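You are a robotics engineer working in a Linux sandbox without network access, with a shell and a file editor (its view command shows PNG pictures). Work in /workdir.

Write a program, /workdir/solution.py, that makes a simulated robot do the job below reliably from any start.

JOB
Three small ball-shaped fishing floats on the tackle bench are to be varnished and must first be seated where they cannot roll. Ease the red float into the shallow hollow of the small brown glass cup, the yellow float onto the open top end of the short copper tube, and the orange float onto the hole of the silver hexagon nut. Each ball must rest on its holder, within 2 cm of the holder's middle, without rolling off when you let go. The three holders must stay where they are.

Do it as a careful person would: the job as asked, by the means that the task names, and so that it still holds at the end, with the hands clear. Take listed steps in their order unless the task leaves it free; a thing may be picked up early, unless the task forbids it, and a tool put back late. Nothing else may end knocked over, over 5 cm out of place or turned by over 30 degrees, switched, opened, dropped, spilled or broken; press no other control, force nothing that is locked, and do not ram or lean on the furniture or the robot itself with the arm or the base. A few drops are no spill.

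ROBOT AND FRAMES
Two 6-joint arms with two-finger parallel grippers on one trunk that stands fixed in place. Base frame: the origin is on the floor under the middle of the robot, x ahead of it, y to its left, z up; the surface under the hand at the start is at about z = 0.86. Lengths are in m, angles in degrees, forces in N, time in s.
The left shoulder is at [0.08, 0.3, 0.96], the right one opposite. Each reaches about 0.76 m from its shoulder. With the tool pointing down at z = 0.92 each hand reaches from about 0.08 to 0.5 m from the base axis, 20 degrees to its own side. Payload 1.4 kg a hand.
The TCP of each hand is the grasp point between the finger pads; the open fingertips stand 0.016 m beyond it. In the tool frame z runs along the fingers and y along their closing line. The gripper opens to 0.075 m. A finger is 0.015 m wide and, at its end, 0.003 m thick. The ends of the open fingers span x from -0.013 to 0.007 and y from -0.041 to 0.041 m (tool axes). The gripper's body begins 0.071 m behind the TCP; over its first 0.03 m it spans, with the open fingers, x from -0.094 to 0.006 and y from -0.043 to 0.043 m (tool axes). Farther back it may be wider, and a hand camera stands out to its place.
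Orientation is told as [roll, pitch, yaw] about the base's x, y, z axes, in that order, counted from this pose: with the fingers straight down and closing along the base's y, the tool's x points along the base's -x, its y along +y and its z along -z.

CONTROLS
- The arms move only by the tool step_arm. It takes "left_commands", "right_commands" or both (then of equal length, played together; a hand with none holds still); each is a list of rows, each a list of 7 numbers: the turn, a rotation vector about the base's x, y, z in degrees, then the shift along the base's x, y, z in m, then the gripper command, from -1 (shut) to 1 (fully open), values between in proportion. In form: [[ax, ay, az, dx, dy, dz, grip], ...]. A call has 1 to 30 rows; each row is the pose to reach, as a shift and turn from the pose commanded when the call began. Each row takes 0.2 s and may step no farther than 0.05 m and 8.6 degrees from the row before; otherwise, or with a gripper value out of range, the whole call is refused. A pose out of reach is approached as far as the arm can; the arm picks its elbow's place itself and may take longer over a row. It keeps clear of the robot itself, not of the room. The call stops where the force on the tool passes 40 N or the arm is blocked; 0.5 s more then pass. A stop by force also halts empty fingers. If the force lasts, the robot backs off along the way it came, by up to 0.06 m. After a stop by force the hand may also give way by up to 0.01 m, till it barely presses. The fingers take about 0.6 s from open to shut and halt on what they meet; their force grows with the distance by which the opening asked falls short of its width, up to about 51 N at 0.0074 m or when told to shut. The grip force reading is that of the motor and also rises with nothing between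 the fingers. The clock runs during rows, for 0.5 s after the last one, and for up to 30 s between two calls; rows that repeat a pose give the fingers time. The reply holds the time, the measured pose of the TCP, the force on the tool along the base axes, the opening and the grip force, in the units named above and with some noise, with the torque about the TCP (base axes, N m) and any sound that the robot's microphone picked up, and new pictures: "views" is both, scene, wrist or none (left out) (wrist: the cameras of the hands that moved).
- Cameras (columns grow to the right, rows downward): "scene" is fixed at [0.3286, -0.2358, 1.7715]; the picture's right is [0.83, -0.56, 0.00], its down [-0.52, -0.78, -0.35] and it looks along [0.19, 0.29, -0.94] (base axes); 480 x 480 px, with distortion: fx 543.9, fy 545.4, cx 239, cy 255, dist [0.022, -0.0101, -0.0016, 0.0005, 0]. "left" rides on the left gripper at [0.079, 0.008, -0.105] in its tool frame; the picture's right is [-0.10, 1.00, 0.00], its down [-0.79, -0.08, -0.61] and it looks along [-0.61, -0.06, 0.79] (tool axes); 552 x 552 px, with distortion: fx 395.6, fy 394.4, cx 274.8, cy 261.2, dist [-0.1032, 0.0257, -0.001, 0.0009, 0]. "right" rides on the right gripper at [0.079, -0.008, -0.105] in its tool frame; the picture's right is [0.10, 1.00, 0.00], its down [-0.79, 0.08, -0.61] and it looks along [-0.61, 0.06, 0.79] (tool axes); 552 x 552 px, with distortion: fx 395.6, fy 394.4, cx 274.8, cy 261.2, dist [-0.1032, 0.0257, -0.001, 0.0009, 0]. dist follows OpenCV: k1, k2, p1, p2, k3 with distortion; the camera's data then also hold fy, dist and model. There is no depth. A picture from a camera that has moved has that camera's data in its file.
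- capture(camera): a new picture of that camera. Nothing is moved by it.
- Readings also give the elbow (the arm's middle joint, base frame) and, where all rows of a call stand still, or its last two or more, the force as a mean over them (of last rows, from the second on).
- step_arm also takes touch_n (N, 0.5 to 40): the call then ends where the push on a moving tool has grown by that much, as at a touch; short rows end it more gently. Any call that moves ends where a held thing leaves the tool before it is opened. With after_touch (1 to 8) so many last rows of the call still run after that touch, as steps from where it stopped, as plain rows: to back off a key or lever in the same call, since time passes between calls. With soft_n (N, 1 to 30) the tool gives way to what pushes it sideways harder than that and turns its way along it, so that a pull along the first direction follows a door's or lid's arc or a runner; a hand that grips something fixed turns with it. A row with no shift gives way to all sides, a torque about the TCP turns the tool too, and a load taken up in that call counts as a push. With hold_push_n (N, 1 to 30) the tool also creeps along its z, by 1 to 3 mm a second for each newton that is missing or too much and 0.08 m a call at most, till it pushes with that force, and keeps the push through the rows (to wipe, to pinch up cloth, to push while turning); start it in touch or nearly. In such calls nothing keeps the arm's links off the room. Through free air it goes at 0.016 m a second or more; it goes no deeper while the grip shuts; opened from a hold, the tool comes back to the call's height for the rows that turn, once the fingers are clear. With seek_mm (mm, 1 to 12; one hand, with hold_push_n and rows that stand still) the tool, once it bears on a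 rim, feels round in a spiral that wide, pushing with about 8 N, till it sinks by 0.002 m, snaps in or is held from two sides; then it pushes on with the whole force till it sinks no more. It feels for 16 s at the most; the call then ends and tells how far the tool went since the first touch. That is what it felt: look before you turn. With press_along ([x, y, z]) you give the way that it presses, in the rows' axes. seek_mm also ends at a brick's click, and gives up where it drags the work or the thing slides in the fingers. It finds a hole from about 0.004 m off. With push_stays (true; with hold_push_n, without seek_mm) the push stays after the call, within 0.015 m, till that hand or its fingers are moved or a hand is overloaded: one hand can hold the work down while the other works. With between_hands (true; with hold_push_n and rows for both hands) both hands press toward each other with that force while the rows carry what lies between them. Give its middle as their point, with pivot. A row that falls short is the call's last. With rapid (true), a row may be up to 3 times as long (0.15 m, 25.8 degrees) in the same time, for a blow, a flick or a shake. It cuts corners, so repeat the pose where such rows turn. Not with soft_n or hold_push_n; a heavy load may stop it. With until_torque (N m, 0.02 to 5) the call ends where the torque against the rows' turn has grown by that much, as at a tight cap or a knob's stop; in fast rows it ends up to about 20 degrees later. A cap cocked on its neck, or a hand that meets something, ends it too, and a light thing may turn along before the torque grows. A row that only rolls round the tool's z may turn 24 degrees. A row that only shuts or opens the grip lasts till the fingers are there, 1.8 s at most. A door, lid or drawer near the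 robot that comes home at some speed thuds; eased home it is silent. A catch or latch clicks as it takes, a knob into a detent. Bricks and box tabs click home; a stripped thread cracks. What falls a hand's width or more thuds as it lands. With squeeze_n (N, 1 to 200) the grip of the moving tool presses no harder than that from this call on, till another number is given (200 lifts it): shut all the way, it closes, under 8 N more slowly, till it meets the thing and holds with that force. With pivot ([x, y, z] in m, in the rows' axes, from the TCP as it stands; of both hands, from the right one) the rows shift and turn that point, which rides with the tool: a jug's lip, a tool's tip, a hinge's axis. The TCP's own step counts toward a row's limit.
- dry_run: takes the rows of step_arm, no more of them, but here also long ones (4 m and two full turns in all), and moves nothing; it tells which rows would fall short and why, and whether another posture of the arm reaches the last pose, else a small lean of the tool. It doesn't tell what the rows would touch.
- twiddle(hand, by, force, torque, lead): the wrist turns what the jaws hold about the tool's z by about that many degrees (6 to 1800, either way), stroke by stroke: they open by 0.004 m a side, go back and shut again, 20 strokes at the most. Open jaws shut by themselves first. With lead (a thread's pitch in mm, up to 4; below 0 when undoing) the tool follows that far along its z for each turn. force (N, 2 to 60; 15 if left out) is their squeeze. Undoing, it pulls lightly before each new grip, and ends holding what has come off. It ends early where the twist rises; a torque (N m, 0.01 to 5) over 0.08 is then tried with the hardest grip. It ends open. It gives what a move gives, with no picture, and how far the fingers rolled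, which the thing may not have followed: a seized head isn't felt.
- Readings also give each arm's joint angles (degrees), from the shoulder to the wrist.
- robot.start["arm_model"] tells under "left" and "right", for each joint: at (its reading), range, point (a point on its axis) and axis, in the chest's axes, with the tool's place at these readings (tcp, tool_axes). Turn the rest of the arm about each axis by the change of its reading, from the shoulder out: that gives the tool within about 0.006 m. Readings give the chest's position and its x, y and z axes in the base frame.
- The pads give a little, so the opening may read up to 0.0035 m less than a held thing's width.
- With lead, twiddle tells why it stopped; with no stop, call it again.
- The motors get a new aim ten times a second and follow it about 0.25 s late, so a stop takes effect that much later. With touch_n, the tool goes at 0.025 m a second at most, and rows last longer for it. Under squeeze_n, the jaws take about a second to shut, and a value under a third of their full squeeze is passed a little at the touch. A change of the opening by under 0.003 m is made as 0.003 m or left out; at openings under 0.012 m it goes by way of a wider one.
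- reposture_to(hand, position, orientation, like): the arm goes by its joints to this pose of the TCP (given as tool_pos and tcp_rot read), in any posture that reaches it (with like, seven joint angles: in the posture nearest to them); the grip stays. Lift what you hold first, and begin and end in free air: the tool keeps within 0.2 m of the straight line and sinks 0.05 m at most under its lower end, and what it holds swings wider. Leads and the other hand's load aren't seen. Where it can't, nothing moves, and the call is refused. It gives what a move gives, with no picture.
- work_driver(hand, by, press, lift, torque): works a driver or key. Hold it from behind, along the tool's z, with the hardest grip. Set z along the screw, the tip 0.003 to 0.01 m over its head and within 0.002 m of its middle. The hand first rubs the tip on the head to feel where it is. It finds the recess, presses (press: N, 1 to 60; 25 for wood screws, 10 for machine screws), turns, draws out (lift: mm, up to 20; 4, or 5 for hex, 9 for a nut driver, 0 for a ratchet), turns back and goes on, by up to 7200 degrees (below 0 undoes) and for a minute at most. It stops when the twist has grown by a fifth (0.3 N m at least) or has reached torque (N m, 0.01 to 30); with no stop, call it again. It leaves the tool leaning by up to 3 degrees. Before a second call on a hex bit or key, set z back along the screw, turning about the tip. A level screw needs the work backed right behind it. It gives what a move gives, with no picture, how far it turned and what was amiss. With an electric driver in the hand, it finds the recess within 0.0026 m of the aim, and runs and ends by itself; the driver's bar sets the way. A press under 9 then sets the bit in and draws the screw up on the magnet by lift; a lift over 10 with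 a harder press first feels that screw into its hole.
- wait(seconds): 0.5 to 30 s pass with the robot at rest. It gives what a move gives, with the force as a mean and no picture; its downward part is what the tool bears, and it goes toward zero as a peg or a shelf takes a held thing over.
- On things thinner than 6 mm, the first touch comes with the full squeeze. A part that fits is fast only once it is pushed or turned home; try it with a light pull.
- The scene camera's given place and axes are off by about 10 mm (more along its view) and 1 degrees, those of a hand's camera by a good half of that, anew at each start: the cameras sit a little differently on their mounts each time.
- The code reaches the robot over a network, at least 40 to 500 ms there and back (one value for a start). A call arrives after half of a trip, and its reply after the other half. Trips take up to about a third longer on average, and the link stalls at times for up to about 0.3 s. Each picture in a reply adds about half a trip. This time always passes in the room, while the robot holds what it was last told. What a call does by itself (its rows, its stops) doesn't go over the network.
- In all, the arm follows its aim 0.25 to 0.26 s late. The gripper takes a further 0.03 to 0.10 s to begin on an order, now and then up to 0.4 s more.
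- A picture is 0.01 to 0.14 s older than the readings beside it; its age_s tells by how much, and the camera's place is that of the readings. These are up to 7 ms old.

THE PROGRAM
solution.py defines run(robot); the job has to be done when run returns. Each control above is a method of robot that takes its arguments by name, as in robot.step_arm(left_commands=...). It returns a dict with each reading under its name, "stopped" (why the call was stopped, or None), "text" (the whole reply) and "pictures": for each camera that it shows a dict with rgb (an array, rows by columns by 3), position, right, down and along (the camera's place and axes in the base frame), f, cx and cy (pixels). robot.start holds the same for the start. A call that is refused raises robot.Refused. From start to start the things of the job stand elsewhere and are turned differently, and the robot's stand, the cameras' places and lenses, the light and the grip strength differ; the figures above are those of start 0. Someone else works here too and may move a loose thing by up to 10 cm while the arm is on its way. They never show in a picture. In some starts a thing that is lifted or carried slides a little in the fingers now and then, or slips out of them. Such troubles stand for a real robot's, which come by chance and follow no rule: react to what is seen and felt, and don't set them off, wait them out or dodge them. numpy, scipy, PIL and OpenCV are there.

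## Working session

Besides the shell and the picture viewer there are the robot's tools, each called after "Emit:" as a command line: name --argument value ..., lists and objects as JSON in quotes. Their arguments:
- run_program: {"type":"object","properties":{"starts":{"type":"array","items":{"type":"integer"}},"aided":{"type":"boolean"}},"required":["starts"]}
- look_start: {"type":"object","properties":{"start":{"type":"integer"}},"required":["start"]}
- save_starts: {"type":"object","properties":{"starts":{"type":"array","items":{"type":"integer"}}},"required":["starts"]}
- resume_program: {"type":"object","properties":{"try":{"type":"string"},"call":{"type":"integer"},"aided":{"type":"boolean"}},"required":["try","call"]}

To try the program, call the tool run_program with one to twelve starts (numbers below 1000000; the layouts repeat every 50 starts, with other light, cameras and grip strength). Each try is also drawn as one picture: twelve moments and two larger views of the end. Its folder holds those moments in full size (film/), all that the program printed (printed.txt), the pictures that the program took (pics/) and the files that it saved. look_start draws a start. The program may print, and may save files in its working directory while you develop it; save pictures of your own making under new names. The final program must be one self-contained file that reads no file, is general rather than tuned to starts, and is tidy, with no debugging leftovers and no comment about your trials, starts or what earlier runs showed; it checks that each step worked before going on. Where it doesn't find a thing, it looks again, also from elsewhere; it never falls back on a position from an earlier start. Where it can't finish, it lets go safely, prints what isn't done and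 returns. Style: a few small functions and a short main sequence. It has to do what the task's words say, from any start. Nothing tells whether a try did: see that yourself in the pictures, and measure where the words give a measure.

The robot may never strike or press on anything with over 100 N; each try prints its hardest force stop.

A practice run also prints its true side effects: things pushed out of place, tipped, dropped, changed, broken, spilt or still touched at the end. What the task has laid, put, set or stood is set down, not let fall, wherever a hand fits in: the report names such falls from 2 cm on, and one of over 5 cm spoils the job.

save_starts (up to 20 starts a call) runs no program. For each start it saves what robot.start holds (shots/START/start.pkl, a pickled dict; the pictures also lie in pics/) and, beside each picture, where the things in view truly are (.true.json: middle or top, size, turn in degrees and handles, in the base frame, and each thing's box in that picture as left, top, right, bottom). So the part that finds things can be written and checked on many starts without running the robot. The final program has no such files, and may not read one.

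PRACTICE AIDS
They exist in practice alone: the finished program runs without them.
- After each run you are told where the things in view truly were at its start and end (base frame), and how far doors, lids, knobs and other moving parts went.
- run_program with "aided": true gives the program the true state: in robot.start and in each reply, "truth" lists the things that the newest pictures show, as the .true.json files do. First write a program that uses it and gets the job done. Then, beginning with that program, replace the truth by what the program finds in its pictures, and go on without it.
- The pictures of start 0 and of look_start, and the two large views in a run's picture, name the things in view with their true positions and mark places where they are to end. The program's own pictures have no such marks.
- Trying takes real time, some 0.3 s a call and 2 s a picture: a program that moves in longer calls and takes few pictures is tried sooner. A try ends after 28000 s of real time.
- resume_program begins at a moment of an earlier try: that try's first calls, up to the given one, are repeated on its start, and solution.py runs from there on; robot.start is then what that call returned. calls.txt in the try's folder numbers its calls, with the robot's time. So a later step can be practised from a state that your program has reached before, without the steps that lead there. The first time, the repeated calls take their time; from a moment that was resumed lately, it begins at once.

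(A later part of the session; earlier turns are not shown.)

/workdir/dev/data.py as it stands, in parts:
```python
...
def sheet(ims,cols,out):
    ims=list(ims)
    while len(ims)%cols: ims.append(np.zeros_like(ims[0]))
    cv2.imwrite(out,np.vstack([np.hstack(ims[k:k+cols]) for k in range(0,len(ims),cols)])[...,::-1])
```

```bash
cd /workdir && cp dev/cand.py solution.py; cd dev; python - <<'EOF'
import cv2,data
ims=[]
for n in ('041','046','048','051','052','055','057','058','059','061','082','115'):
    im=cv2.imread(f'../runs/045_start1003/pics/{n}_left.png')[...,::-1][100:460,100:460].copy(); im=cv2.resize(im,(450,450)); cv2.putText(im,n,(5,25),0,0.8,(255,255,255),2); ims.append(im)
data.sheet(ims,4,'v.png')
EOF
cat ../runs/045_start1003/pics/061_left.json; grep -n -A75 'plan yellow' ../runs/046_start1003/out.txt | tail -62 | cut -c1-170
```

```text
{"position": [0.5847, 0.2375, 0.9248], "right": [0.3259, 0.944, 0.0517], "down": [-0.0252, -0.0459, 0.9986], "along": [0.945, -0.3268, 0.0088], "f": 395.6, "cx": 274.8, "cy": 261.2, "fy": 394.4, "dist": [-0.1032, 0.0257, -0.001, 0.0009, 0], "model": "radial", "age_s": 0.038}114-    locate yellow 1.57 moved [-0.2  0.4  1. ]
115-40 pick_up/close_in/descend/advance l [0.4473, -0.0818, 0.8953] miss [ 0.6 -0.7  1. ] w0.058 F[-3.2, 3.1, 0.0] 
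116-    locate yellow 1.58 moved [ 0.6 -0.3  0.8]
117-41 pick_up/close_in/descend/advance l [0.45, -0.0853, 0.8887] miss [-0.2 -0.4 -1. ] w0.058 F[-2.9, 4.6, 0.7] 
118-    locate yellow 1.31 moved [-0.2  0.4  0.3]
119-    MISS yellow 0.6
120-    locate yellow 1.30 moved [-0. -0.  0.]
121-42 pick_up/set_fingers l [0.4508, -0.0867, 0.8901] miss [ 0.8 -1.4  1.4] w0.030 F[-2.2, 2.3, -0.3] 
122-43 pick_up/rise l [0.4547, -0.09, 0.9619] miss [  0.9  -0.3 -12.1] w0.030 F[-0.2, 0.6, -1.5] 
123-    locate yellow 1.18 moved [-0.7  0.7 -0.1]
124-    hold [ 1.7 -0.2  6.8]
125-44 pick_up/rise l [0.4551, -0.0899, 0.9748] miss [ 0.5 -0.   0.6] w0.030 F[0.8, -0.5, -1.3] 
126-    locate yellow 1.25 moved [-0.1  0.5  0.4]
127-    hold [ 1.4 -0.   6.6]
128-45 seat_float/stand_off l [0.6073, 0.1849, 1.0164] miss [-1.  -4.  12.6] w0.030 F[-6.4, 1.0, -2.9] 
129-    locate yellow 1.59 moved [-1.3  0.1  0.3]
130-    hold [ 1.6 -0.1  6.1]
131-    locate tube 2.57 moved [-1.  17.9 -6.1]
132-    locate tube 2.66 moved [ 1.8 -0.1 -0.9]
133-    skew [-1.4  1.7  1.9] mount [-4.3  2.2 12.9] 
134-46 seat_float/close_in/descend/advance l [0.6474, 0.1931, 0.9855] miss [0.4 0.4 2.1] w0.030 F[-7.4, 0.7, -2.8] 
135-    locate yellow 1.49 moved [-1.   0.2 -0.4]
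136-    hold [ 2.3 -0.1  6.1]
137-    locate tube 2.79 moved [-0.7  0.5  0.1]
138-    locate tube 2.82 moved [-0.1 -0.1  0.1]
139-    skew [-1.1  1.3  1.5] mount [-4.3  2.2 12.9] 
140-47 seat_float/close_in/descend/advance l [0.673, 0.1939, 0.9519] miss [-3.3 -0.8 -0.7] w0.030 F[-9.1, 1.1, -1.4] 
141-    locate yellow 1.49 moved [-0.5  0.1  0.2]
142-    hold [ 2.3 -0.1  5.8]
143-    locate tube 2.68 moved [0.1 0.8 0.3]
144-    locate tube 2.68 moved [-0.1  0.  -0. ]
145-    skew [-1.1  1.2  1.5] mount [-4.3  2.2 12.9] 
146-48 seat_float/close_in/descend/advance l [0.6959, 0.1962, 0.9381] miss [ 3.4 -0.5  2.4] w0.030 F[-10.1, 1.6, -2.3] 
147-    locate yellow 1.51 moved [-0.  -0.3  0.3]
148-    hold [ 2.1 -0.4  5.6]
149-    locate tube 2.60 moved [-0.4  0.8  0.5]
150-49 seat_float/close_in/descend/advance l [0.698, 0.1984, 0.9266] miss [-2.1  0.2 -0.3] w0.030 F[-3.8, 0.6, 0.6] 
151-    locate yellow 1.68 moved [ 3.4 -0.4 -0.2]
152-    hold [ 1.1 -0.3  6.6]
153-    locate tube 2.27 moved [ 0.6  0.4 -0.1]
154-50 seat_float/close_in/descend/advance l [0.7065, 0.1987, 0.9224] miss [ 2.3 -0.2  0.9] w0.030 F[-8.8, 1.5, -1.8] 
155-    locate yellow 1.71 moved [ 1.9 -0.2 -0.1]
156-    hold [ 0.5 -0.2  7.1]
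157-    locate tube 2.22 moved [0.5 0.4 0.1]
158-    MISS tube 3.1
159-51 seat_float/let_go/set_fingers l [0.7069, 0.1978, 0.9261] miss [ 0.4 -0.9  3.7] w0.049 F[-2.8, 0.8, -1.1] 
160-52 withdraw/clear_away/rise l [0.7069, 0.1992, 0.9731] miss [ -0.1   1.4 -19.6] w0.049 F[14.9, -2.3, 1.8] 
161-53 withdraw/clear_away/rise l [0.7055, 0.1992, 0.9907] miss [-0.7 -0.1 -2. ] w0.049 F[12.7, -1.5, 0.7] 
162-54 withdraw/clear_away l [0.4749, 0.2265, 1.0164] miss [ 3.6  2.6 10.7] w0.049 F[4.5, 0.2, 1.4] 
163-55 withdraw/clear_away/park l [0.2864, 0.429, 0.9891] miss [-3.6 -1.  -0.9] w0.074 F[-0.8, -1.9, -1.1] 
164-    survey {'cup': [0.668, -0.076, 0.872], 'tube': [0.716, 0.197, 0.894], 'nut': [0.7, -0.16, 0.87], 'red': [0.674, -0.078, 0.876], 'yellow': [0.732, 0.2, 0.876], 'or
165-    plan orange cost 5.2 right (h13 l50) (h-13 l52)
166-57 stand_off r [0.4639, -0.1547, 0.9919] miss [-6.3 -0.8 -0.8] w0.075 F[-3.8, -2.4, -1.2] 
167-    locate orange 1.78 moved [  4.9 -15.  -11.2]
168-    locate orange 1.82 moved [ 0.   0.  -0.1]
169-    skew [ 0.7 -2.2 -0.7] mount [-0.8  2.5 -0.8] [-0. -0.  1.]
170-    plan orange cost 4.9 right (h12 l50) (h-14 l52)
171-58 stand_off r [0.479, -0.1618, 0.9883] miss [4.7 3.8 7.1] w0.075 F[0.5, -0.1, 1.3] 
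172-    locate orange 1.88 moved [ 0.7 -2.4 -0.1]
173-    locate orange 1.88 moved [-0.9 -0.1  0.6]
174-    skew [ 0.8 -2.2 -0.8] mount [-0.8  2.4 -1. ] [-0. -0.  1.]
175-59 pick_up/close_in/descend/advance r [0.5138, -0.1644, 0.9331] miss [-2.5 -4.9 -4.9] w0.057 F[-5.1, -1.0, -0.6] 
```

View /workdir/dev/v.png

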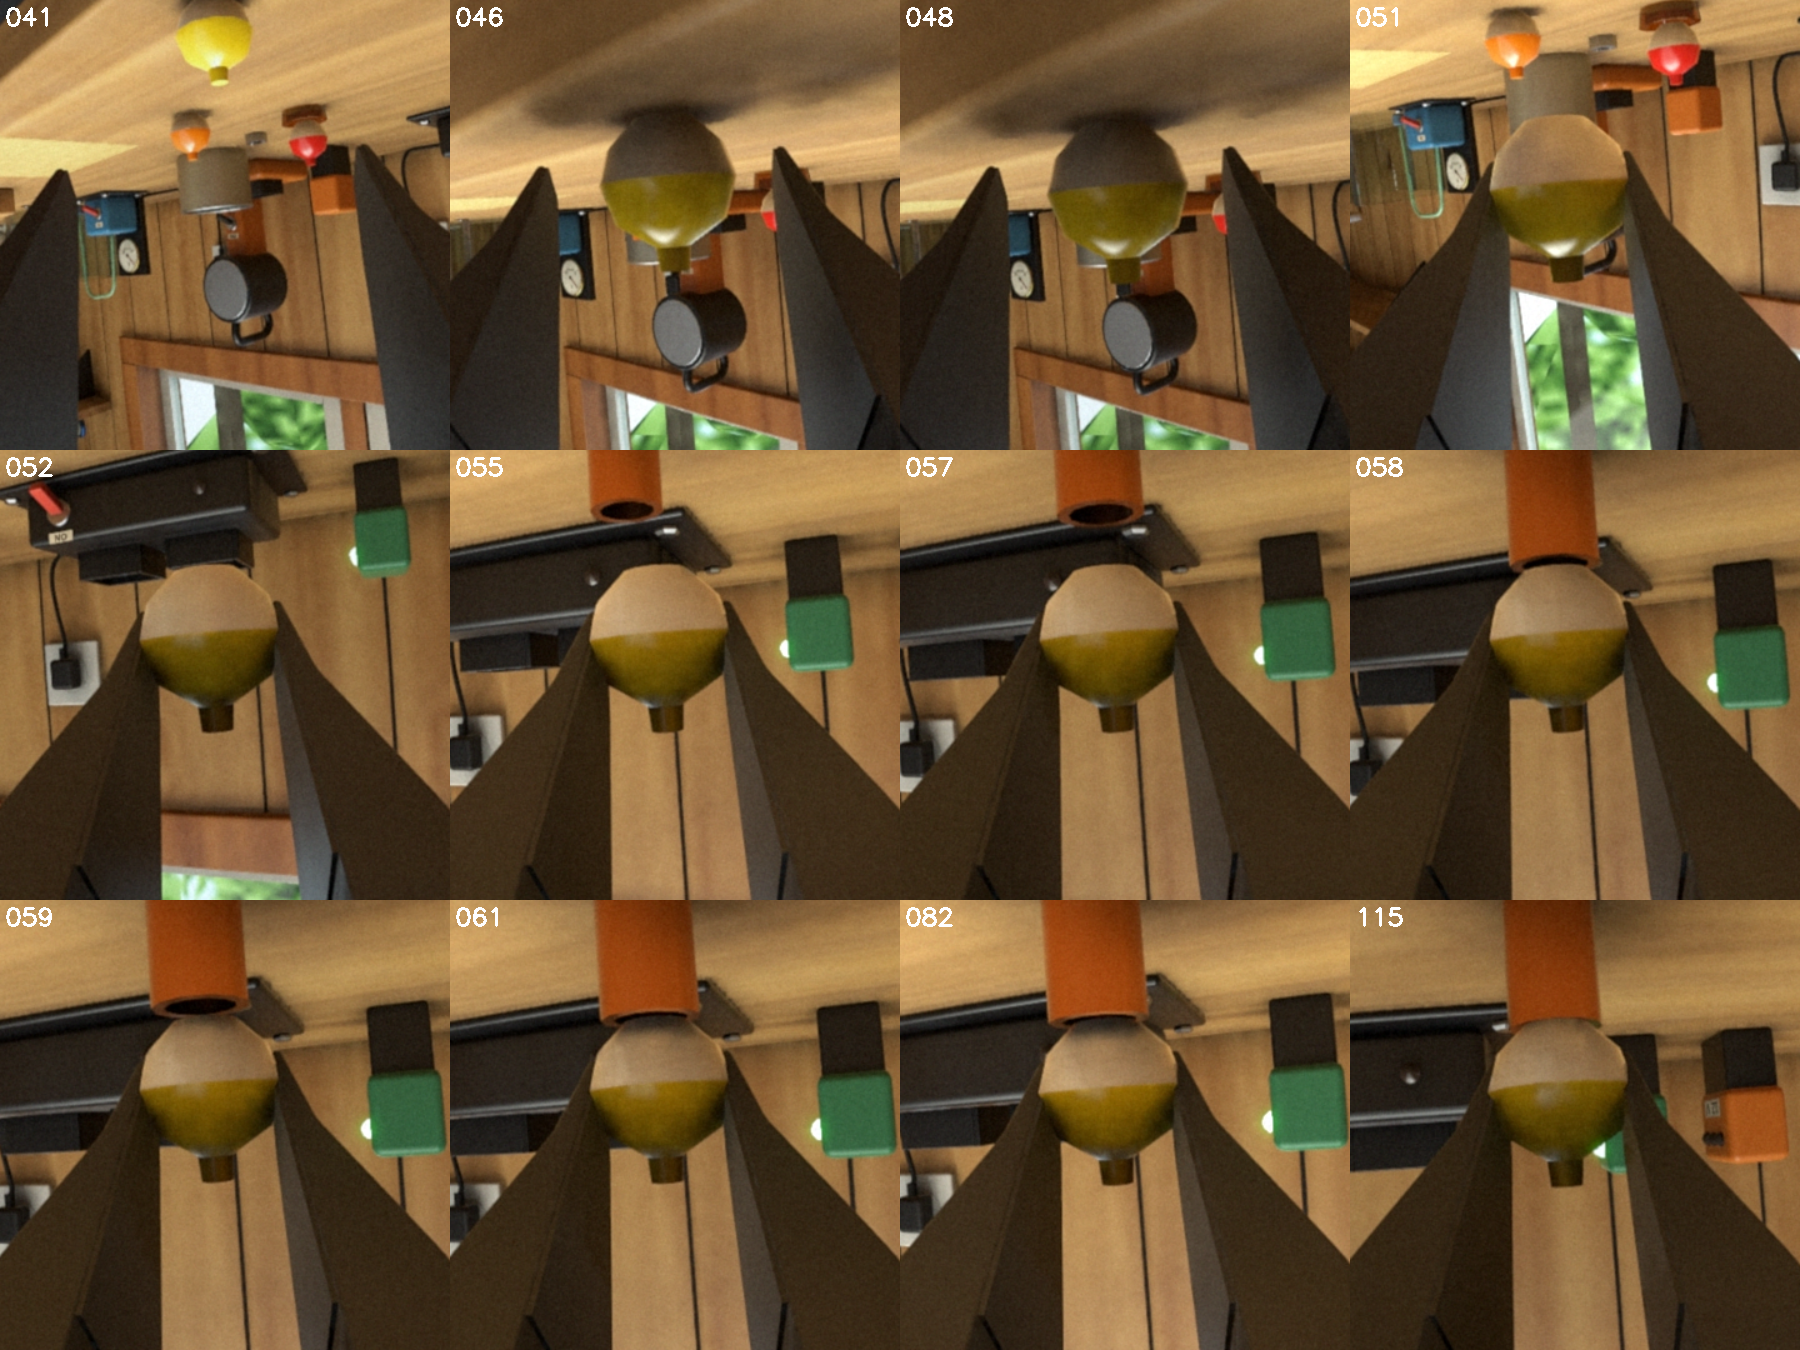

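Emit:
run_program --starts '[1010,1011,1012,1013,1014,1015,1016,1017,1018,1019]'

```text
start 1010: the program ran to its end; ended at 204 s after 67 calls; force stops 0; side effects: none; picture: runs/047_start1010/film.png
truly, at the start (base frame, m): bobber middle [0.447, 0.044, 0.876], turned -99.0 degrees; copper coupler middle [0.674, 0.299, 0.877], turned 145.0 degrees; bobber middle [0.447, -0.133, 0.876], turned 61.0 degrees; caster cup middle [0.572, 0.027, 0.866], turned 23.0 degrees; bobber middle [0.408, -0.235, 0.876], turned 10.0 degrees; hex nut middle [0.498, -0.178, 0.865], turned 161.0 degrees; reel cloth middle [0.42, -0.36, 0.86], its own corners [[0.513, -0.457, 0.86], [0.506, -0.257, 0.86], [0.327, -0.263, 0.86], [0.334, -0.463, 0.86]], 100% lying open; paint brush middle [0.434, 0.23, 0.868], turned 90.0 degrees; sanding block middle [0.474, 0.45, 0.875], turned 90.0 degrees; varnish tin middle [0.684, -0.31, 0.895], turned 0.0 degrees; right top tackle chest drawer middle [0.564, -0.109, 0.703], slid to 0.0 (shut 0.0, open 0.385); middle top tackle chest drawer middle [0.565, 0.305, 0.702], slid to 0.0 (shut 0.0, open 0.385); spooler crank middle [0.62, 0.366, 0.977], turned to 0.0 degrees (shut 0.0, open 360.0); battery pack middle [0.77, -0.19, 0.905], turned 0.0 degrees; charger switch middle [0.7, 0.01, 0.879], turned to -0.0 degrees (shut 0.0, open 50.0); right second tackle chest drawer middle [0.564, -0.109, 0.518], slid to 0.0 (shut 0.0, open 0.385)
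truly, at the end (base frame, m): bobber middle [0.673, 0.298, 0.91], turned -23.0 degrees; copper coupler middle [0.674, 0.299, 0.877], turned 145.0 degrees; bobber middle [0.57, 0.03, 0.888], turned 81.0 degrees; caster cup middle [0.572, 0.027, 0.866], turned 23.0 degrees; bobber middle [0.499, -0.178, 0.886], turned 15.0 degrees; reel cloth middle [0.42, -0.36, 0.86], its own corners [[0.513, -0.457, 0.86], [0.506, -0.257, 0.86], [0.327, -0.263, 0.86], [0.334, -0.463, 0.86]], 100% lying open; sanding block middle [0.474, 0.45, 0.875], turned 90.0 degrees; paint brush middle [0.434, 0.23, 0.868], turned 90.0 degrees; spooler crank middle [0.62, 0.366, 0.977], turned to 0.0 degrees (shut 0.0, open 360.0); dock sign middle [0.42, -0.73, 0.88], turned -90.0 degrees; varnish tin middle [0.684, -0.31, 0.895], turned 0.0 degrees; aerator switch middle [0.66, -0.625, 0.891], turned to -0.0 degrees (shut 0.0, open 50.0)
truly, parts that move: right top tackle chest drawer slides from 0 (shut) to 385 (open) mm: 0 at the start, 0 to 0 on the way, 0 at the end; middle top tackle chest drawer slides from 0 (shut) to 385 (open) mm: 0 at the start, 0 to 0 on the way, 0 at the end; spooler crank turns from 0 (shut) to 360 (open) degrees: 0 at the start, 0 to 0 on the way, 0 at the end; charger switch turns from 0 (shut) to 50 (open) degrees: -0 at the start, -0 to -0 on the way, -0 at the end; right second tackle chest drawer slides from 0 (shut) to 385 (open) mm: 0 at the start, 0 to 0 on the way, 0 at the end; aerator switch turns from 0 (shut) to 50 (open) degrees: -0 at the start, -0 to -0 on the way, -0 at the end; dock lamp switch turns from 0 (shut) to 50 (open) degrees: -0 at the start, -0 to -0 on the way, -0 at the end; middle second tackle chest drawer slides from 0 (shut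) to 385 (open) mm: 0 at the start, 0 to 0 on the way, 0 at the end
The red float rests on the cup.
The yellow float rests on the tube.
The orange float rests on the nut.

start 1011: the program ran to its end; ended at 191 s after 69 calls; force stops 0; side effects: none; picture: runs/047_start1011/film.png
truly, at the start (base frame, m): bobber middle [0.482, 0.096, 0.876], turned 97.0 degrees; copper coupler middle [0.539, 0.126, 0.877], turned 23.0 degrees; bobber middle [0.426, -0.005, 0.876], turned -79.0 degrees; caster cup middle [0.656, 0.13, 0.866], turned 139.0 degrees; bobber middle [0.569, -0.077, 0.876], turned 15.0 degrees; hex nut middle [0.53, -0.195, 0.865], turned -11.0 degrees; paint brush middle [0.47, 0.28, 0.868], turned 90.0 degrees; reel cloth middle [0.47, -0.31, 0.86], its own corners [[0.563, -0.407, 0.86], [0.556, -0.207, 0.86], [0.377, -0.213, 0.86], [0.384, -0.413, 0.86]], 100% lying open; sanding block middle [0.51, 0.5, 0.875], turned 90.0 degrees; middle top tackle chest drawer middle [0.615, 0.355, 0.702], slid to 0.0 (shut 0.0, open 0.385); varnish tin middle [0.72, -0.26, 0.895], turned 0.0 degrees; right top tackle chest drawer middle [0.614, -0.059, 0.703], slid to 0.0 (shut 0.0, open 0.385); charger switch middle [0.75, 0.06, 0.879], turned to -0.0 degrees (shut 0.0, open 50.0); middle second tackle chest drawer middle [0.615, 0.355, 0.517], slid to 0.0 (shut 0.0, open 0.385)
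truly, at the end (base frame, m): bobber middle [0.54, 0.126, 0.91], turned 103.0 degrees; copper coupler middle [0.539, 0.126, 0.877], turned 23.0 degrees; bobber middle [0.658, 0.13, 0.888], turned -43.0 degrees; caster cup middle [0.656, 0.13, 0.866], turned 139.0 degrees; bobber middle [0.531, -0.195, 0.886], turned 4.0 degrees; paint brush middle [0.47, 0.28, 0.868], turned 90.0 degrees; reel cloth middle [0.47, -0.31, 0.86], its own corners [[0.563, -0.407, 0.86], [0.556, -0.207, 0.86], [0.377, -0.213, 0.86], [0.384, -0.413, 0.86]], 100% lying open; dock sign middle [0.47, -0.68, 0.88], turned -90.0 degrees
truly, parts that move: middle top tackle chest drawer slides from 0 (shut) to 385 (open) mm: 0 at the start, 0 to 0 on the way, 0 at the end; right top tackle chest drawer slides from 0 (shut) to 385 (open) mm: 0 at the start, 0 to 0 on the way, 0 at the end; charger switch turns from 0 (shut) to 50 (open) degrees: -0 at the start, -0 to -0 on the way, -0 at the end; middle second tackle chest drawer slides from 0 (shut) to 385 (open) mm: 0 at the start, 0 to 0 on the way, 0 at the end; spooler crank turns from 0 (shut) to 360 (open) degrees: 0 at the start, 0 to 0 on the way, 0 at the end; aerator switch turns from 0 (shut) to 50 (open) degrees: -0 at the start, -0 to -0 on the way, -0 at the end; right second tackle chest drawer slides from 0 (shut) to 385 (open) mm: 0 at the start, 0 to 0 on the way, 0 at the end; dock lamp switch turns from 0 (shut) to 50 (open) degrees: -0 at the start, -0 to -0 on the way, -0 at the end
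The red float rests on the cup.
The yellow float rests on the tube.
The orange float rests on the nut.

start 1012: the program ran to its end; ended at 251 s after 76 calls; force stops 0; side effects: none; picture: runs/047_start1012/film.png
truly, at the start (base frame, m): bobber middle [0.518, 0.061, 0.876], turned -14.0 degrees; copper coupler middle [0.658, 0.117, 0.877], turned 50.0 degrees; bobber middle [0.456, 0.003, 0.876], turned -83.0 degrees; caster cup middle [0.611, 0.035, 0.866], turned -101.0 degrees; bobber middle [0.408, -0.213, 0.876], turned 33.0 degrees; hex nut middle [0.713, -0.129, 0.865], turned -164.0 degrees; reel cloth middle [0.42, -0.36, 0.86], its own corners [[0.513, -0.457, 0.86], [0.506, -0.257, 0.86], [0.327, -0.263, 0.86], [0.334, -0.463, 0.86]], 100% lying open; paint brush middle [0.471, 0.23, 0.868], turned 90.0 degrees; sanding block middle [0.505, 0.45, 0.875], turned 90.0 degrees; spooler crank middle [0.62, 0.366, 0.977], turned to 0.0 degrees (shut 0.0, open 360.0); varnish tin middle [0.721, -0.31, 0.895], turned 0.0 degrees; battery pack middle [0.77, -0.19, 0.905], turned 0.0 degrees; charger switch middle [0.7, 0.01, 0.879], turned to -0.0 degrees (shut 0.0, open 50.0); battery pack middle [0.82, 0.33, 0.905], turned 0.0 degrees; battery pack middle [0.82, 0.25, 0.905], turned 0.0 degrees
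truly, at the end (base frame, m): bobber middle [0.662, 0.117, 0.91], turned -23.0 degrees; copper coupler middle [0.658, 0.117, 0.877], turned 50.0 degrees; bobber middle [0.613, 0.033, 0.888], turned -75.0 degrees; caster cup middle [0.611, 0.035, 0.866], turned -101.0 degrees; bobber middle [0.712, -0.13, 0.886], turned 41.0 degrees; reel cloth middle [0.42, -0.36, 0.86], its own corners [[0.513, -0.457, 0.86], [0.506, -0.257, 0.86], [0.327, -0.263, 0.86], [0.334, -0.463, 0.86]], 100% lying open; sanding block middle [0.505, 0.45, 0.875], turned 90.0 degrees; paint brush middle [0.471, 0.23, 0.868], turned 90.0 degrees; spooler crank middle [0.62, 0.366, 0.977], turned to 0.0 degrees (shut 0.0, open 360.0); dock sign middle [0.42, -0.73, 0.88], turned -90.0 degrees; aerator switch middle [0.66, -0.625, 0.891], turned to -0.0 degrees (shut 0.0, open 50.0)
truly, parts that move: spooler crank turns from 0 (shut) to 360 (open) degrees: 0 at the start, 0 to 0 on the way, 0 at the end; charger switch turns from 0 (shut) to 50 (open) degrees: -0 at the start, -0 to -0 on the way, -0 at the end; middle top tackle chest drawer slides from 0 (shut) to 385 (open) mm: 0 at the start, 0 to 0 on the way, 0 at the end; aerator switch turns from 0 (shut) to 50 (open) degrees: -0 at the start, -0 to -0 on the way, -0 at the end; right top tackle chest drawer slides from 0 (shut) to 385 (open) mm: 0 at the start, 0 to 0 on the way, 0 at the end; right second tackle chest drawer slides from 0 (shut) to 385 (open) mm: 0 at the start, 0 to 0 on the way, 0 at the end
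Setback: the left hand's camera does not see the yellow float
The red float rests on the cup.
The yellow float rests on the tube.
The orange float rests on the nut.

start 1013: the program ran to its end; ended at 184 s after 69 calls; force stops 0; side effects: none; picture: runs/047_start1013/film.png
truly, at the start (base frame, m): bobber middle [0.378, 0.023, 0.876], turned 61.0 degrees; copper coupler middle [0.72, 0.118, 0.877], turned 141.0 degrees; bobber middle [0.508, -0.006, 0.876], turned -114.0 degrees; caster cup middle [0.637, 0.043, 0.866], turned -99.0 degrees; bobber middle [0.44, -0.138, 0.876], turned -105.0 degrees; hex nut middle [0.565, -0.086, 0.865], turned -110.0 degrees; reel cloth middle [0.47, -0.31, 0.86], its own corners [[0.563, -0.407, 0.86], [0.556, -0.207, 0.86], [0.377, -0.213, 0.86], [0.384, -0.413, 0.86]], 100% lying open; paint brush middle [0.43, 0.239, 0.868], turned 90.0 degrees; sanding block middle [0.47, 0.459, 0.875], turned 90.0 degrees; varnish tin middle [0.68, -0.301, 0.895], turned 0.0 degrees; middle top tackle chest drawer middle [0.615, 0.355, 0.702], slid to 0.0 (shut 0.0, open 0.385); right top tackle chest drawer middle [0.614, -0.059, 0.703], slid to 0.0 (shut 0.0, open 0.385); dock sign middle [0.47, -0.68, 0.88], turned -90.0 degrees; spooler crank middle [0.67, 0.416, 0.977], turned to 0.0 degrees (shut 0.0, open 360.0); dock lamp switch middle [0.795, -0.401, 0.938], turned to -0.0 degrees (shut 0.0, open 50.0); aerator switch middle [0.71, -0.575, 0.891], turned to -0.0 degrees (shut 0.0, open 50.0)
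truly, at the end (base frame, m): bobber middle [0.72, 0.117, 0.91], turned 111.0 degrees; copper coupler middle [0.72, 0.118, 0.877], turned 141.0 degrees; bobber middle [0.637, 0.044, 0.888], turned -102.0 degrees; caster cup middle [0.637, 0.043, 0.866], turned -99.0 degrees; bobber middle [0.567, -0.085, 0.886], turned -105.0 degrees; sanding block middle [0.47, 0.459, 0.875], turned 90.0 degrees; reel cloth middle [0.47, -0.31, 0.86], its own corners [[0.563, -0.407, 0.86], [0.556, -0.207, 0.86], [0.377, -0.213, 0.86], [0.384, -0.413, 0.86]], 100% lying open; paint brush middle [0.43, 0.239, 0.868], turned 90.0 degrees; dock sign middle [0.47, -0.68, 0.88], turned -90.0 degrees; spooler crank middle [0.67, 0.416, 0.977], turned to 0.0 degrees (shut 0.0, open 360.0); varnish tin middle [0.68, -0.301, 0.895], turned 0.0 degrees
truly, parts that move: middle top tackle chest drawer slides from 0 (shut) to 385 (open) mm: 0 at the start, 0 to 0 on the way, 0 at the end; right top tackle chest drawer slides from 0 (shut) to 385 (open) mm: 0 at the start, 0 to 0 on the way, 0 at the end; spooler crank turns from 0 (shut) to 360 (open) degrees: 0 at the start, 0 to 0 on the way, 0 at the end; dock lamp switch turns from 0 (shut) to 50 (open) degrees: -0 at the start, -0 to -0 on the way, -0 at the end; aerator switch turns from 0 (shut) to 50 (open) degrees: -0 at the start, -0 to -0 on the way, -0 at the end; charger switch turns from 0 (shut) to 50 (open) degrees: -0 at the start, -0 to -0 on the way, -0 at the end; right second tackle chest drawer slides from 0 (shut) to 385 (open) mm: 0 at the start, 0 to 0 on the way, 0 at the end
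The red float rests on the cup.
The yellow float rests on the tube.
The orange float rests on the nut.

start 1014: the program ran to its end; ended at 213 s after 68 calls; force stops 0; side effects: none; picture: runs/047_start1014/film.png
truly, at the start (base frame, m): bobber middle [0.465, 0.089, 0.876], turned 89.0 degrees; copper coupler middle [0.653, 0.039, 0.877], turned -71.0 degrees; bobber middle [0.447, -0.003, 0.876], turned -121.0 degrees; caster cup middle [0.584, 0.11, 0.866], turned 159.0 degrees; bobber middle [0.454, -0.162, 0.876], turned 61.0 degrees; hex nut middle [0.61, -0.195, 0.865], turned 156.0 degrees; reel cloth middle [0.42, -0.36, 0.86], its own corners [[0.513, -0.457, 0.86], [0.506, -0.257, 0.86], [0.327, -0.263, 0.86], [0.334, -0.463, 0.86]], 100% lying open; paint brush middle [0.439, 0.23, 0.868], turned 90.0 degrees; sanding block middle [0.479, 0.45, 0.875], turned 90.0 degrees; middle top tackle chest drawer middle [0.565, 0.305, 0.702], slid to 0.0 (shut 0.0, open 0.385); spooler crank middle [0.62, 0.366, 0.977], turned to 0.0 degrees (shut 0.0, open 360.0); varnish tin middle [0.689, -0.31, 0.895], turned 0.0 degrees; right top tackle chest drawer middle [0.564, -0.109, 0.703], slid to 0.0 (shut 0.0, open 0.385); battery pack middle [0.77, -0.19, 0.905], turned 0.0 degrees; middle second tackle chest drawer middle [0.565, 0.305, 0.517], slid to 0.0 (shut 0.0, open 0.385); charger switch middle [0.7, 0.01, 0.879], turned to -0.0 degrees (shut 0.0, open 50.0)
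truly, at the end (base frame, m): bobber middle [0.655, 0.039, 0.91], turned 94.0 degrees; copper coupler middle [0.653, 0.039, 0.877], turned -71.0 degrees; bobber middle [0.584, 0.111, 0.888], turned -102.0 degrees; caster cup middle [0.584, 0.11, 0.866], turned 159.0 degrees; bobber middle [0.607, -0.195, 0.886], turned 52.0 degrees; reel cloth middle [0.42, -0.36, 0.86], its own corners [[0.513, -0.457, 0.86], [0.506, -0.257, 0.86], [0.327, -0.263, 0.86], [0.334, -0.463, 0.86]], 100% lying open; sanding block middle [0.479, 0.45, 0.875], turned 90.0 degrees; paint brush middle [0.439, 0.23, 0.868], turned 90.0 degrees; spooler crank middle [0.62, 0.366, 0.977], turned to 0.0 degrees (shut 0.0, open 360.0); dock sign middle [0.42, -0.73, 0.88], turned -90.0 degrees; middle top tackle chest drawer middle [0.565, 0.305, 0.702], slid to 0.0 (shut 0.0, open 0.385); aerator switch middle [0.66, -0.625, 0.891], turned to -0.0 degrees (shut 0.0, open 50.0); varnish tin middle [0.689, -0.31, 0.895], turned 0.0 degrees
truly, parts that move: middle top tackle chest drawer slides from 0 (shut) to 385 (open) mm: 0 at the start, 0 to 0 on the way, 0 at the end; spooler crank turns from 0 (shut) to 360 (open) degrees: 0 at the start, 0 to 0 on the way, 0 at the end; right top tackle chest drawer slides from 0 (shut) to 385 (open) mm: 0 at the start, 0 to 0 on the way, 0 at the end; middle second tackle chest drawer slides from 0 (shut) to 385 (open) mm: 0 at the start, 0 to 0 on the way, 0 at the end; charger switch turns from 0 (shut) to 50 (open) degrees: -0 at the start, -0 to -0 on the way, -0 at the end; aerator switch turns from 0 (shut) to 50 (open) degrees: -0 at the start, -0 to -0 on the way, -0 at the end; right second tackle chest drawer slides from 0 (shut) to 385 (open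) mm: 0 at the start, 0 to 0 on the way, 0 at the end; dock lamp switch turns from 0 (shut) to 50 (open) degrees: -0 at the start, -0 to -0 on the way, -0 at the end
The red float rests on the cup.
The yellow float rests on the tube.
The orange float rests on the nut.

start 1015: the program ran to its end; ended at 198 s after 66 calls; force stops 0; side effects: none; picture: runs/047_start1015/film.png
truly, at the start (base frame, m): bobber middle [0.503, -0.026, 0.876], turned 50.0 degrees; copper coupler middle [0.509, 0.214, 0.877], turned -121.0 degrees; bobber middle [0.389, 0.023, 0.876], turned -51.0 degrees; caster cup middle [0.587, 0.026, 0.866], turned 33.0 degrees; bobber middle [0.403, -0.195, 0.876], turned -94.0 degrees; hex nut middle [0.461, -0.193, 0.865], turned -105.0 degrees; reel cloth middle [0.42, -0.36, 0.86], its own corners [[0.513, -0.457, 0.86], [0.506, -0.257, 0.86], [0.327, -0.263, 0.86], [0.334, -0.463, 0.86]], 100% lying open; paint brush middle [0.38, 0.283, 0.868], turned 90.0 degrees; sanding block middle [0.42, 0.503, 0.875], turned 90.0 degrees; varnish tin middle [0.63, -0.257, 0.895], turned 0.0 degrees; right top tackle chest drawer middle [0.564, -0.109, 0.703], slid to 0.0 (shut 0.0, open 0.385); middle top tackle chest drawer middle [0.565, 0.305, 0.702], slid to 0.0 (shut 0.0, open 0.385); spooler crank middle [0.62, 0.366, 0.977], turned to 0.0 degrees (shut 0.0, open 360.0); battery pack middle [0.77, -0.19, 0.905], turned 0.0 degrees; dock lamp middle [0.771, -0.328, 1.0], turned -90.0 degrees; charger switch middle [0.7, 0.01, 0.879], turned to -0.0 degrees (shut 0.0, open 50.0)
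truly, at the end (base frame, m): bobber middle [0.511, 0.214, 0.91], turned 76.0 degrees; copper coupler middle [0.509, 0.214, 0.877], turned -121.0 degrees; bobber middle [0.586, 0.027, 0.888], turned -43.0 degrees; caster cup middle [0.587, 0.026, 0.866], turned 33.0 degrees; bobber middle [0.463, -0.192, 0.886], turned -96.0 degrees; sanding block middle [0.42, 0.503, 0.875], turned 90.0 degrees; reel cloth middle [0.42, -0.36, 0.86], its own corners [[0.513, -0.457, 0.86], [0.506, -0.257, 0.86], [0.327, -0.263, 0.86], [0.334, -0.463, 0.86]], 100% lying open; paint brush middle [0.38, 0.283, 0.868], turned 90.0 degrees; spooler crank middle [0.62, 0.366, 0.977], turned to 0.0 degrees (shut 0.0, open 360.0); dock sign middle [0.42, -0.73, 0.88], turned -90.0 degrees; varnish tin middle [0.63, -0.257, 0.895], turned 0.0 degrees; aerator switch middle [0.66, -0.625, 0.891], turned to -0.0 degrees (shut 0.0, open 50.0)
truly, parts that move: right top tackle chest drawer slides from 0 (shut) to 385 (open) mm: 0 at the start, 0 to 0 on the way, 0 at the end; middle top tackle chest drawer slides from 0 (shut) to 385 (open) mm: 0 at the start, 0 to 0 on the way, 0 at the end; spooler crank turns from 0 (shut) to 360 (open) degrees: 0 at the start, 0 to 0 on the way, 0 at the end; charger switch turns from 0 (shut) to 50 (open) degrees: -0 at the start, -0 to -0 on the way, -0 at the end; aerator switch turns from 0 (shut) to 50 (open) degrees: -0 at the start, -0 to -0 on the way, -0 at the end; right second tackle chest drawer slides from 0 (shut) to 385 (open) mm: 0 at the start, 0 to 0 on the way, 0 at the end; dock lamp switch turns from 0 (shut) to 50 (open) degrees: -0 at the start, -0 to -0 on the way, -0 at the end
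The red float rests on the cup.
The yellow float rests on the tube.
The orange float rests on the nut.

start 1016: the program ran to its end; ended at 215 s after 80 calls; force stops 0; side effects: none; picture: runs/047_start1016/film.png
truly, at the start (base frame, m): bobber middle [0.485, 0.074, 0.876], turned -26.0 degrees; copper coupler middle [0.72, 0.186, 0.877], turned 86.0 degrees; bobber middle [0.482, -0.117, 0.876], turned 94.0 degrees; caster cup middle [0.71, -0.039, 0.866], turned 116.0 degrees; bobber middle [0.482, -0.21, 0.876], turned -157.0 degrees; hex nut middle [0.594, -0.045, 0.865], turned -103.0 degrees; paint brush middle [0.48, 0.294, 0.868], turned 90.0 degrees; reel cloth middle [0.52, -0.36, 0.86], its own corners [[0.613, -0.457, 0.86], [0.606, -0.257, 0.86], [0.427, -0.263, 0.86], [0.434, -0.463, 0.86]], 100% lying open; sanding block middle [0.52, 0.514, 0.875], turned 90.0 degrees; middle top tackle chest drawer middle [0.665, 0.305, 0.702], slid to 0.0 (shut 0.0, open 0.385); varnish tin middle [0.73, -0.246, 0.895], turned 0.0 degrees; spooler crank middle [0.72, 0.366, 0.977], turned to 0.0 degrees (shut 0.0, open 360.0); right top tackle chest drawer middle [0.664, -0.109, 0.703], slid to 0.0 (shut 0.0, open 0.385)
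truly, at the end (base frame, m): bobber middle [0.718, 0.187, 0.91], turned -8.0 degrees; copper coupler middle [0.72, 0.186, 0.877], turned 86.0 degrees; bobber middle [0.714, -0.038, 0.888], turned 127.0 degrees; caster cup middle [0.71, -0.039, 0.866], turned 116.0 degrees; bobber middle [0.598, -0.044, 0.886], turned -143.0 degrees; hex nut middle [0.594, -0.045, 0.865], turned -103.0 degrees; paint brush middle [0.48, 0.294, 0.868], turned 90.0 degrees; reel cloth middle [0.52, -0.36, 0.86], its own corners [[0.613, -0.457, 0.86], [0.606, -0.257, 0.86], [0.427, -0.263, 0.86], [0.434, -0.463, 0.86]], 100% lying open; dock sign middle [0.52, -0.73, 0.88], turned -90.0 degrees; spooler crank middle [0.72, 0.366, 0.977], turned to 0.0 degrees (shut 0.0, open 360.0)
truly, parts that move: middle top tackle chest drawer slides from 0 (shut) to 385 (open) mm: 0 at the start, 0 to 0 on the way, 0 at the end; spooler crank turns from 0 (shut) to 360 (open) degrees: 0 at the start, 0 to 0 on the way, 0 at the end; right top tackle chest drawer slides from 0 (shut) to 385 (open) mm: 0 at the start, 0 to 0 on the way, 0 at the end; dock lamp switch turns from 0 (shut) to 50 (open) degrees: -0 at the start, -0 to -0 on the way, -0 at the end; charger switch turns from 0 (shut) to 50 (open) degrees: -0 at the start, -0 to -0 on the way, -0 at the end; right second tackle chest drawer slides from 0 (shut) to 385 (open) mm: 0 at the start, 0 to 0 on the way, 0 at the end; middle second tackle chest drawer slides from 0 (shut) to 385 (open) mm: 0 at the start, 0 to 0 on the way, 0 at the end
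Setback: the red float slipped out of the fingers
The red float rests on the cup.
The yellow float rests on the tube.
The orange float rests on the nut.

start 1017: the program ran to its end; ended at 189 s after 67 calls; force stops 0; side effects: none; picture: runs/047_start1017/film.png
truly, at the start (base frame, m): bobber middle [0.478, -0.02, 0.876], turned -54.0 degrees; copper coupler middle [0.706, 0.124, 0.877], turned -48.0 degrees; bobber middle [0.553, -0.213, 0.876], turned -35.0 degrees; caster cup middle [0.607, 0.058, 0.866], turned -109.0 degrees; bobber middle [0.411, -0.196, 0.876], turned 155.0 degrees; hex nut middle [0.503, -0.228, 0.865], turned 67.0 degrees; reel cloth middle [0.47, -0.36, 0.86], its own corners [[0.563, -0.457, 0.86], [0.556, -0.257, 0.86], [0.377, -0.263, 0.86], [0.384, -0.463, 0.86]], 100% lying open; paint brush middle [0.43, 0.193, 0.868], turned 90.0 degrees; sanding block middle [0.47, 0.413, 0.875], turned 90.0 degrees; varnish tin middle [0.68, -0.347, 0.895], turned 0.0 degrees; right top tackle chest drawer middle [0.614, -0.109, 0.703], slid to 0.0 (shut 0.0, open 0.385); middle top tackle chest drawer middle [0.615, 0.305, 0.702], slid to 0.0 (shut 0.0, open 0.385); spooler crank middle [0.67, 0.366, 0.977], turned to 0.0 degrees (shut 0.0, open 360.0); dock lamp switch middle [0.795, -0.447, 0.938], turned to -0.0 degrees (shut 0.0, open 50.0); dock sign middle [0.47, -0.73, 0.88], turned -90.0 degrees; battery pack middle [0.82, -0.19, 0.905], turned 0.0 degrees
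truly, at the end (base frame, m): bobber middle [0.705, 0.127, 0.91], turned -24.0 degrees; copper coupler middle [0.706, 0.124, 0.877], turned -48.0 degrees; bobber middle [0.608, 0.056, 0.888], turned -31.0 degrees; caster cup middle [0.607, 0.058, 0.866], turned -109.0 degrees; bobber middle [0.504, -0.229, 0.886], turned 147.0 degrees; hex nut middle [0.503, -0.228, 0.865], turned 67.0 degrees; sanding block middle [0.47, 0.413, 0.875], turned 90.0 degrees; reel cloth middle [0.47, -0.36, 0.86], its own corners [[0.563, -0.457, 0.86], [0.556, -0.257, 0.86], [0.377, -0.263, 0.86], [0.384, -0.463, 0.86]], 100% lying open; paint brush middle [0.43, 0.193, 0.868], turned 90.0 degrees; dock sign middle [0.47, -0.73, 0.88], turned -90.0 degrees; spooler crank middle [0.67, 0.366, 0.977], turned to 0.0 degrees (shut 0.0, open 360.0); varnish tin middle [0.68, -0.347, 0.895], turned 0.0 degrees
truly, parts that move: right top tackle chest drawer slides from 0 (shut) to 385 (open) mm: 0 at the start, 0 to 0 on the way, 0 at the end; middle top tackle chest drawer slides from 0 (shut) to 385 (open) mm: 0 at the start, 0 to 0 on the way, 0 at the end; spooler crank turns from 0 (shut) to 360 (open) degrees: 0 at the start, 0 to 0 on the way, 0 at the end; dock lamp switch turns from 0 (shut) to 50 (open) degrees: -0 at the start, -0 to -0 on the way, -0 at the end; charger switch turns from 0 (shut) to 50 (open) degrees: -0 at the start, -0 to -0 on the way, -0 at the end; right second tackle chest drawer slides from 0 (shut) to 385 (open) mm: 0 at the start, 0 to 0 on the way, 0 at the end
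The red float rests on the cup.
The yellow float rests on the tube.
The orange float rests on the nut.

start 1018: the program ran to its end; ended at 188 s after 69 calls; force stops 0; side effects: none; picture: runs/047_start1018/film.png
truly, at the start (base frame, m): bobber middle [0.496, 0.003, 0.876], turned -108.0 degrees; copper coupler middle [0.482, 0.232, 0.877], turned 95.0 degrees; bobber middle [0.568, -0.145, 0.876], turned -116.0 degrees; caster cup middle [0.697, -0.102, 0.866], turned -156.0 degrees; bobber middle [0.446, -0.083, 0.876], turned -53.0 degrees; hex nut middle [0.697, -0.165, 0.865], turned -99.0 degrees; reel cloth middle [0.47, -0.36, 0.86], its own corners [[0.563, -0.457, 0.86], [0.556, -0.257, 0.86], [0.377, -0.263, 0.86], [0.384, -0.463, 0.86]], 100% lying open; paint brush middle [0.393, 0.23, 0.868], turned 90.0 degrees; sanding block middle [0.433, 0.45, 0.875], turned 90.0 degrees; varnish tin middle [0.643, -0.31, 0.895], turned 0.0 degrees; right top tackle chest drawer middle [0.614, -0.109, 0.703], slid to 0.0 (shut 0.0, open 0.385); middle top tackle chest drawer middle [0.615, 0.305, 0.702], slid to 0.0 (shut 0.0, open 0.385); spooler crank middle [0.67, 0.366, 0.977], turned to 0.0 degrees (shut 0.0, open 360.0); dock lamp middle [0.784, -0.381, 1.0], turned -90.0 degrees; dock sign middle [0.47, -0.73, 0.88], turned -90.0 degrees; battery pack middle [0.82, -0.19, 0.905], turned 0.0 degrees
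truly, at the end (base frame, m): bobber middle [0.483, 0.232, 0.91], turned -82.0 degrees; copper coupler middle [0.482, 0.232, 0.877], turned 95.0 degrees; bobber middle [0.698, -0.102, 0.888], turned -123.0 degrees; caster cup middle [0.697, -0.102, 0.866], turned -156.0 degrees; bobber middle [0.698, -0.165, 0.886], turned -66.0 degrees; hex nut middle [0.697, -0.165, 0.865], turned -99.0 degrees; sanding block middle [0.433, 0.45, 0.875], turned 90.0 degrees; reel cloth middle [0.47, -0.36, 0.86], its own corners [[0.563, -0.457, 0.86], [0.556, -0.257, 0.86], [0.377, -0.263, 0.86], [0.384, -0.463, 0.86]], 100% lying open; paint brush middle [0.393, 0.23, 0.868], turned 90.0 degrees; dock sign middle [0.47, -0.73, 0.88], turned -90.0 degrees; spooler crank middle [0.67, 0.366, 0.977], turned to 0.0 degrees (shut 0.0, open 360.0); varnish tin middle [0.643, -0.31, 0.895], turned 0.0 degrees
truly, parts that move: right top tackle chest drawer slides from 0 (shut) to 385 (open) mm: 0 at the start, 0 to 0 on the way, 0 at the end; middle top tackle chest drawer slides from 0 (shut) to 385 (open) mm: 0 at the start, 0 to 0 on the way, 0 at the end; spooler crank turns from 0 (shut) to 360 (open) degrees: 0 at the start, 0 to 0 on the way, 0 at the end; charger switch turns from 0 (shut) to 50 (open) degrees: -0 at the start, -0 to -0 on the way, -0 at the end; dock lamp switch turns from 0 (shut) to 50 (open) degrees: -0 at the start, -0 to -0 on the way, -0 at the end
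The red float rests on the cup.
The yellow float rests on the tube.
The orange float rests on the nut.

start 1019: the program ran to its end; ended at 230 s after 82 calls; force stops 0; side effects: none; picture: runs/047_start1019/film.png
truly, at the start (base frame, m): bobber middle [0.423, 0.077, 0.876], turned 13.0 degrees; copper coupler middle [0.537, 0.329, 0.877], turned -125.0 degrees; bobber middle [0.501, 0.147, 0.876], turned 82.0 degrees; caster cup middle [0.615, 0.183, 0.866], turned -163.0 degrees; bobber middle [0.449, 0.017, 0.876], turned -118.0 degrees; hex nut middle [0.563, 0.069, 0.865], turned 53.0 degrees; paint brush middle [0.43, 0.341, 0.868], turned 90.0 degrees; reel cloth middle [0.47, -0.31, 0.86], its own corners [[0.563, -0.407, 0.86], [0.556, -0.207, 0.86], [0.377, -0.213, 0.86], [0.384, -0.413, 0.86]], 100% lying open; sanding block middle [0.47, 0.561, 0.875], turned 90.0 degrees; middle top tackle chest drawer middle [0.615, 0.355, 0.702], slid to 0.0 (shut 0.0, open 0.385); varnish tin middle [0.68, -0.199, 0.895], turned 0.0 degrees; spooler crank middle [0.67, 0.416, 0.977], turned to 0.0 degrees (shut 0.0, open 360.0); right top tackle chest drawer middle [0.614, -0.059, 0.703], slid to 0.0 (shut 0.0, open 0.385); reel spool middle [0.47, 0.69, 0.878], turned -90.0 degrees; charger switch middle [0.75, 0.06, 0.879], turned to -0.0 degrees (shut 0.0, open 50.0); middle second tackle chest drawer middle [0.615, 0.355, 0.517], slid to 0.0 (shut 0.0, open 0.385)
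truly, at the end (base frame, m): bobber middle [0.536, 0.329, 0.91], turned 47.0 degrees; copper coupler middle [0.537, 0.329, 0.877], turned -125.0 degrees; bobber middle [0.616, 0.183, 0.888], turned 105.0 degrees; caster cup middle [0.615, 0.183, 0.866], turned -163.0 degrees; bobber middle [0.564, 0.068, 0.886], turned -105.0 degrees; hex nut middle [0.563, 0.069, 0.865], turned 53.0 degrees; paint brush middle [0.43, 0.341, 0.868], turned 90.0 degrees; sanding block middle [0.47, 0.561, 0.875], turned 90.0 degrees; reel cloth middle [0.47, -0.31, 0.86], its own corners [[0.563, -0.407, 0.86], [0.556, -0.207, 0.86], [0.377, -0.213, 0.86], [0.384, -0.413, 0.86]], 100% lying open; dock sign middle [0.47, -0.68, 0.88], turned -90.0 degrees; reel spool middle [0.47, 0.69, 0.878], turned -90.0 degrees; spooler crank middle [0.67, 0.416, 0.977], turned to 0.0 degrees (shut 0.0, open 360.0)
truly, parts that move: middle top tackle chest drawer slides from 0 (shut) to 385 (open) mm: 0 at the start, 0 to 0 on the way, 0 at the end; spooler crank turns from 0 (shut) to 360 (open) degrees: 0 at the start, 0 to 0 on the way, 0 at the end; right top tackle chest drawer slides from 0 (shut) to 385 (open) mm: 0 at the start, 0 to 0 on the way, 0 at the end; charger switch turns from 0 (shut) to 50 (open) degrees: -0 at the start, -0 to -0 on the way, -0 at the end; middle second tackle chest drawer slides from 0 (shut) to 385 (open) mm: 0 at the start, 0 to 0 on the way, 0 at the end; aerator switch turns from 0 (shut) to 50 (open) degrees: -0 at the start, -0 to -0 on the way, -0 at the end; right second tackle chest drawer slides from 0 (shut) to 385 (open) mm: 0 at the start, 0 to 0 on the way, 0 at the end
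Setback: the left hand's camera does not see the red float
The red float rests on the cup.
The yellow float rests on the tube.
The orange float rests on the nut.
```

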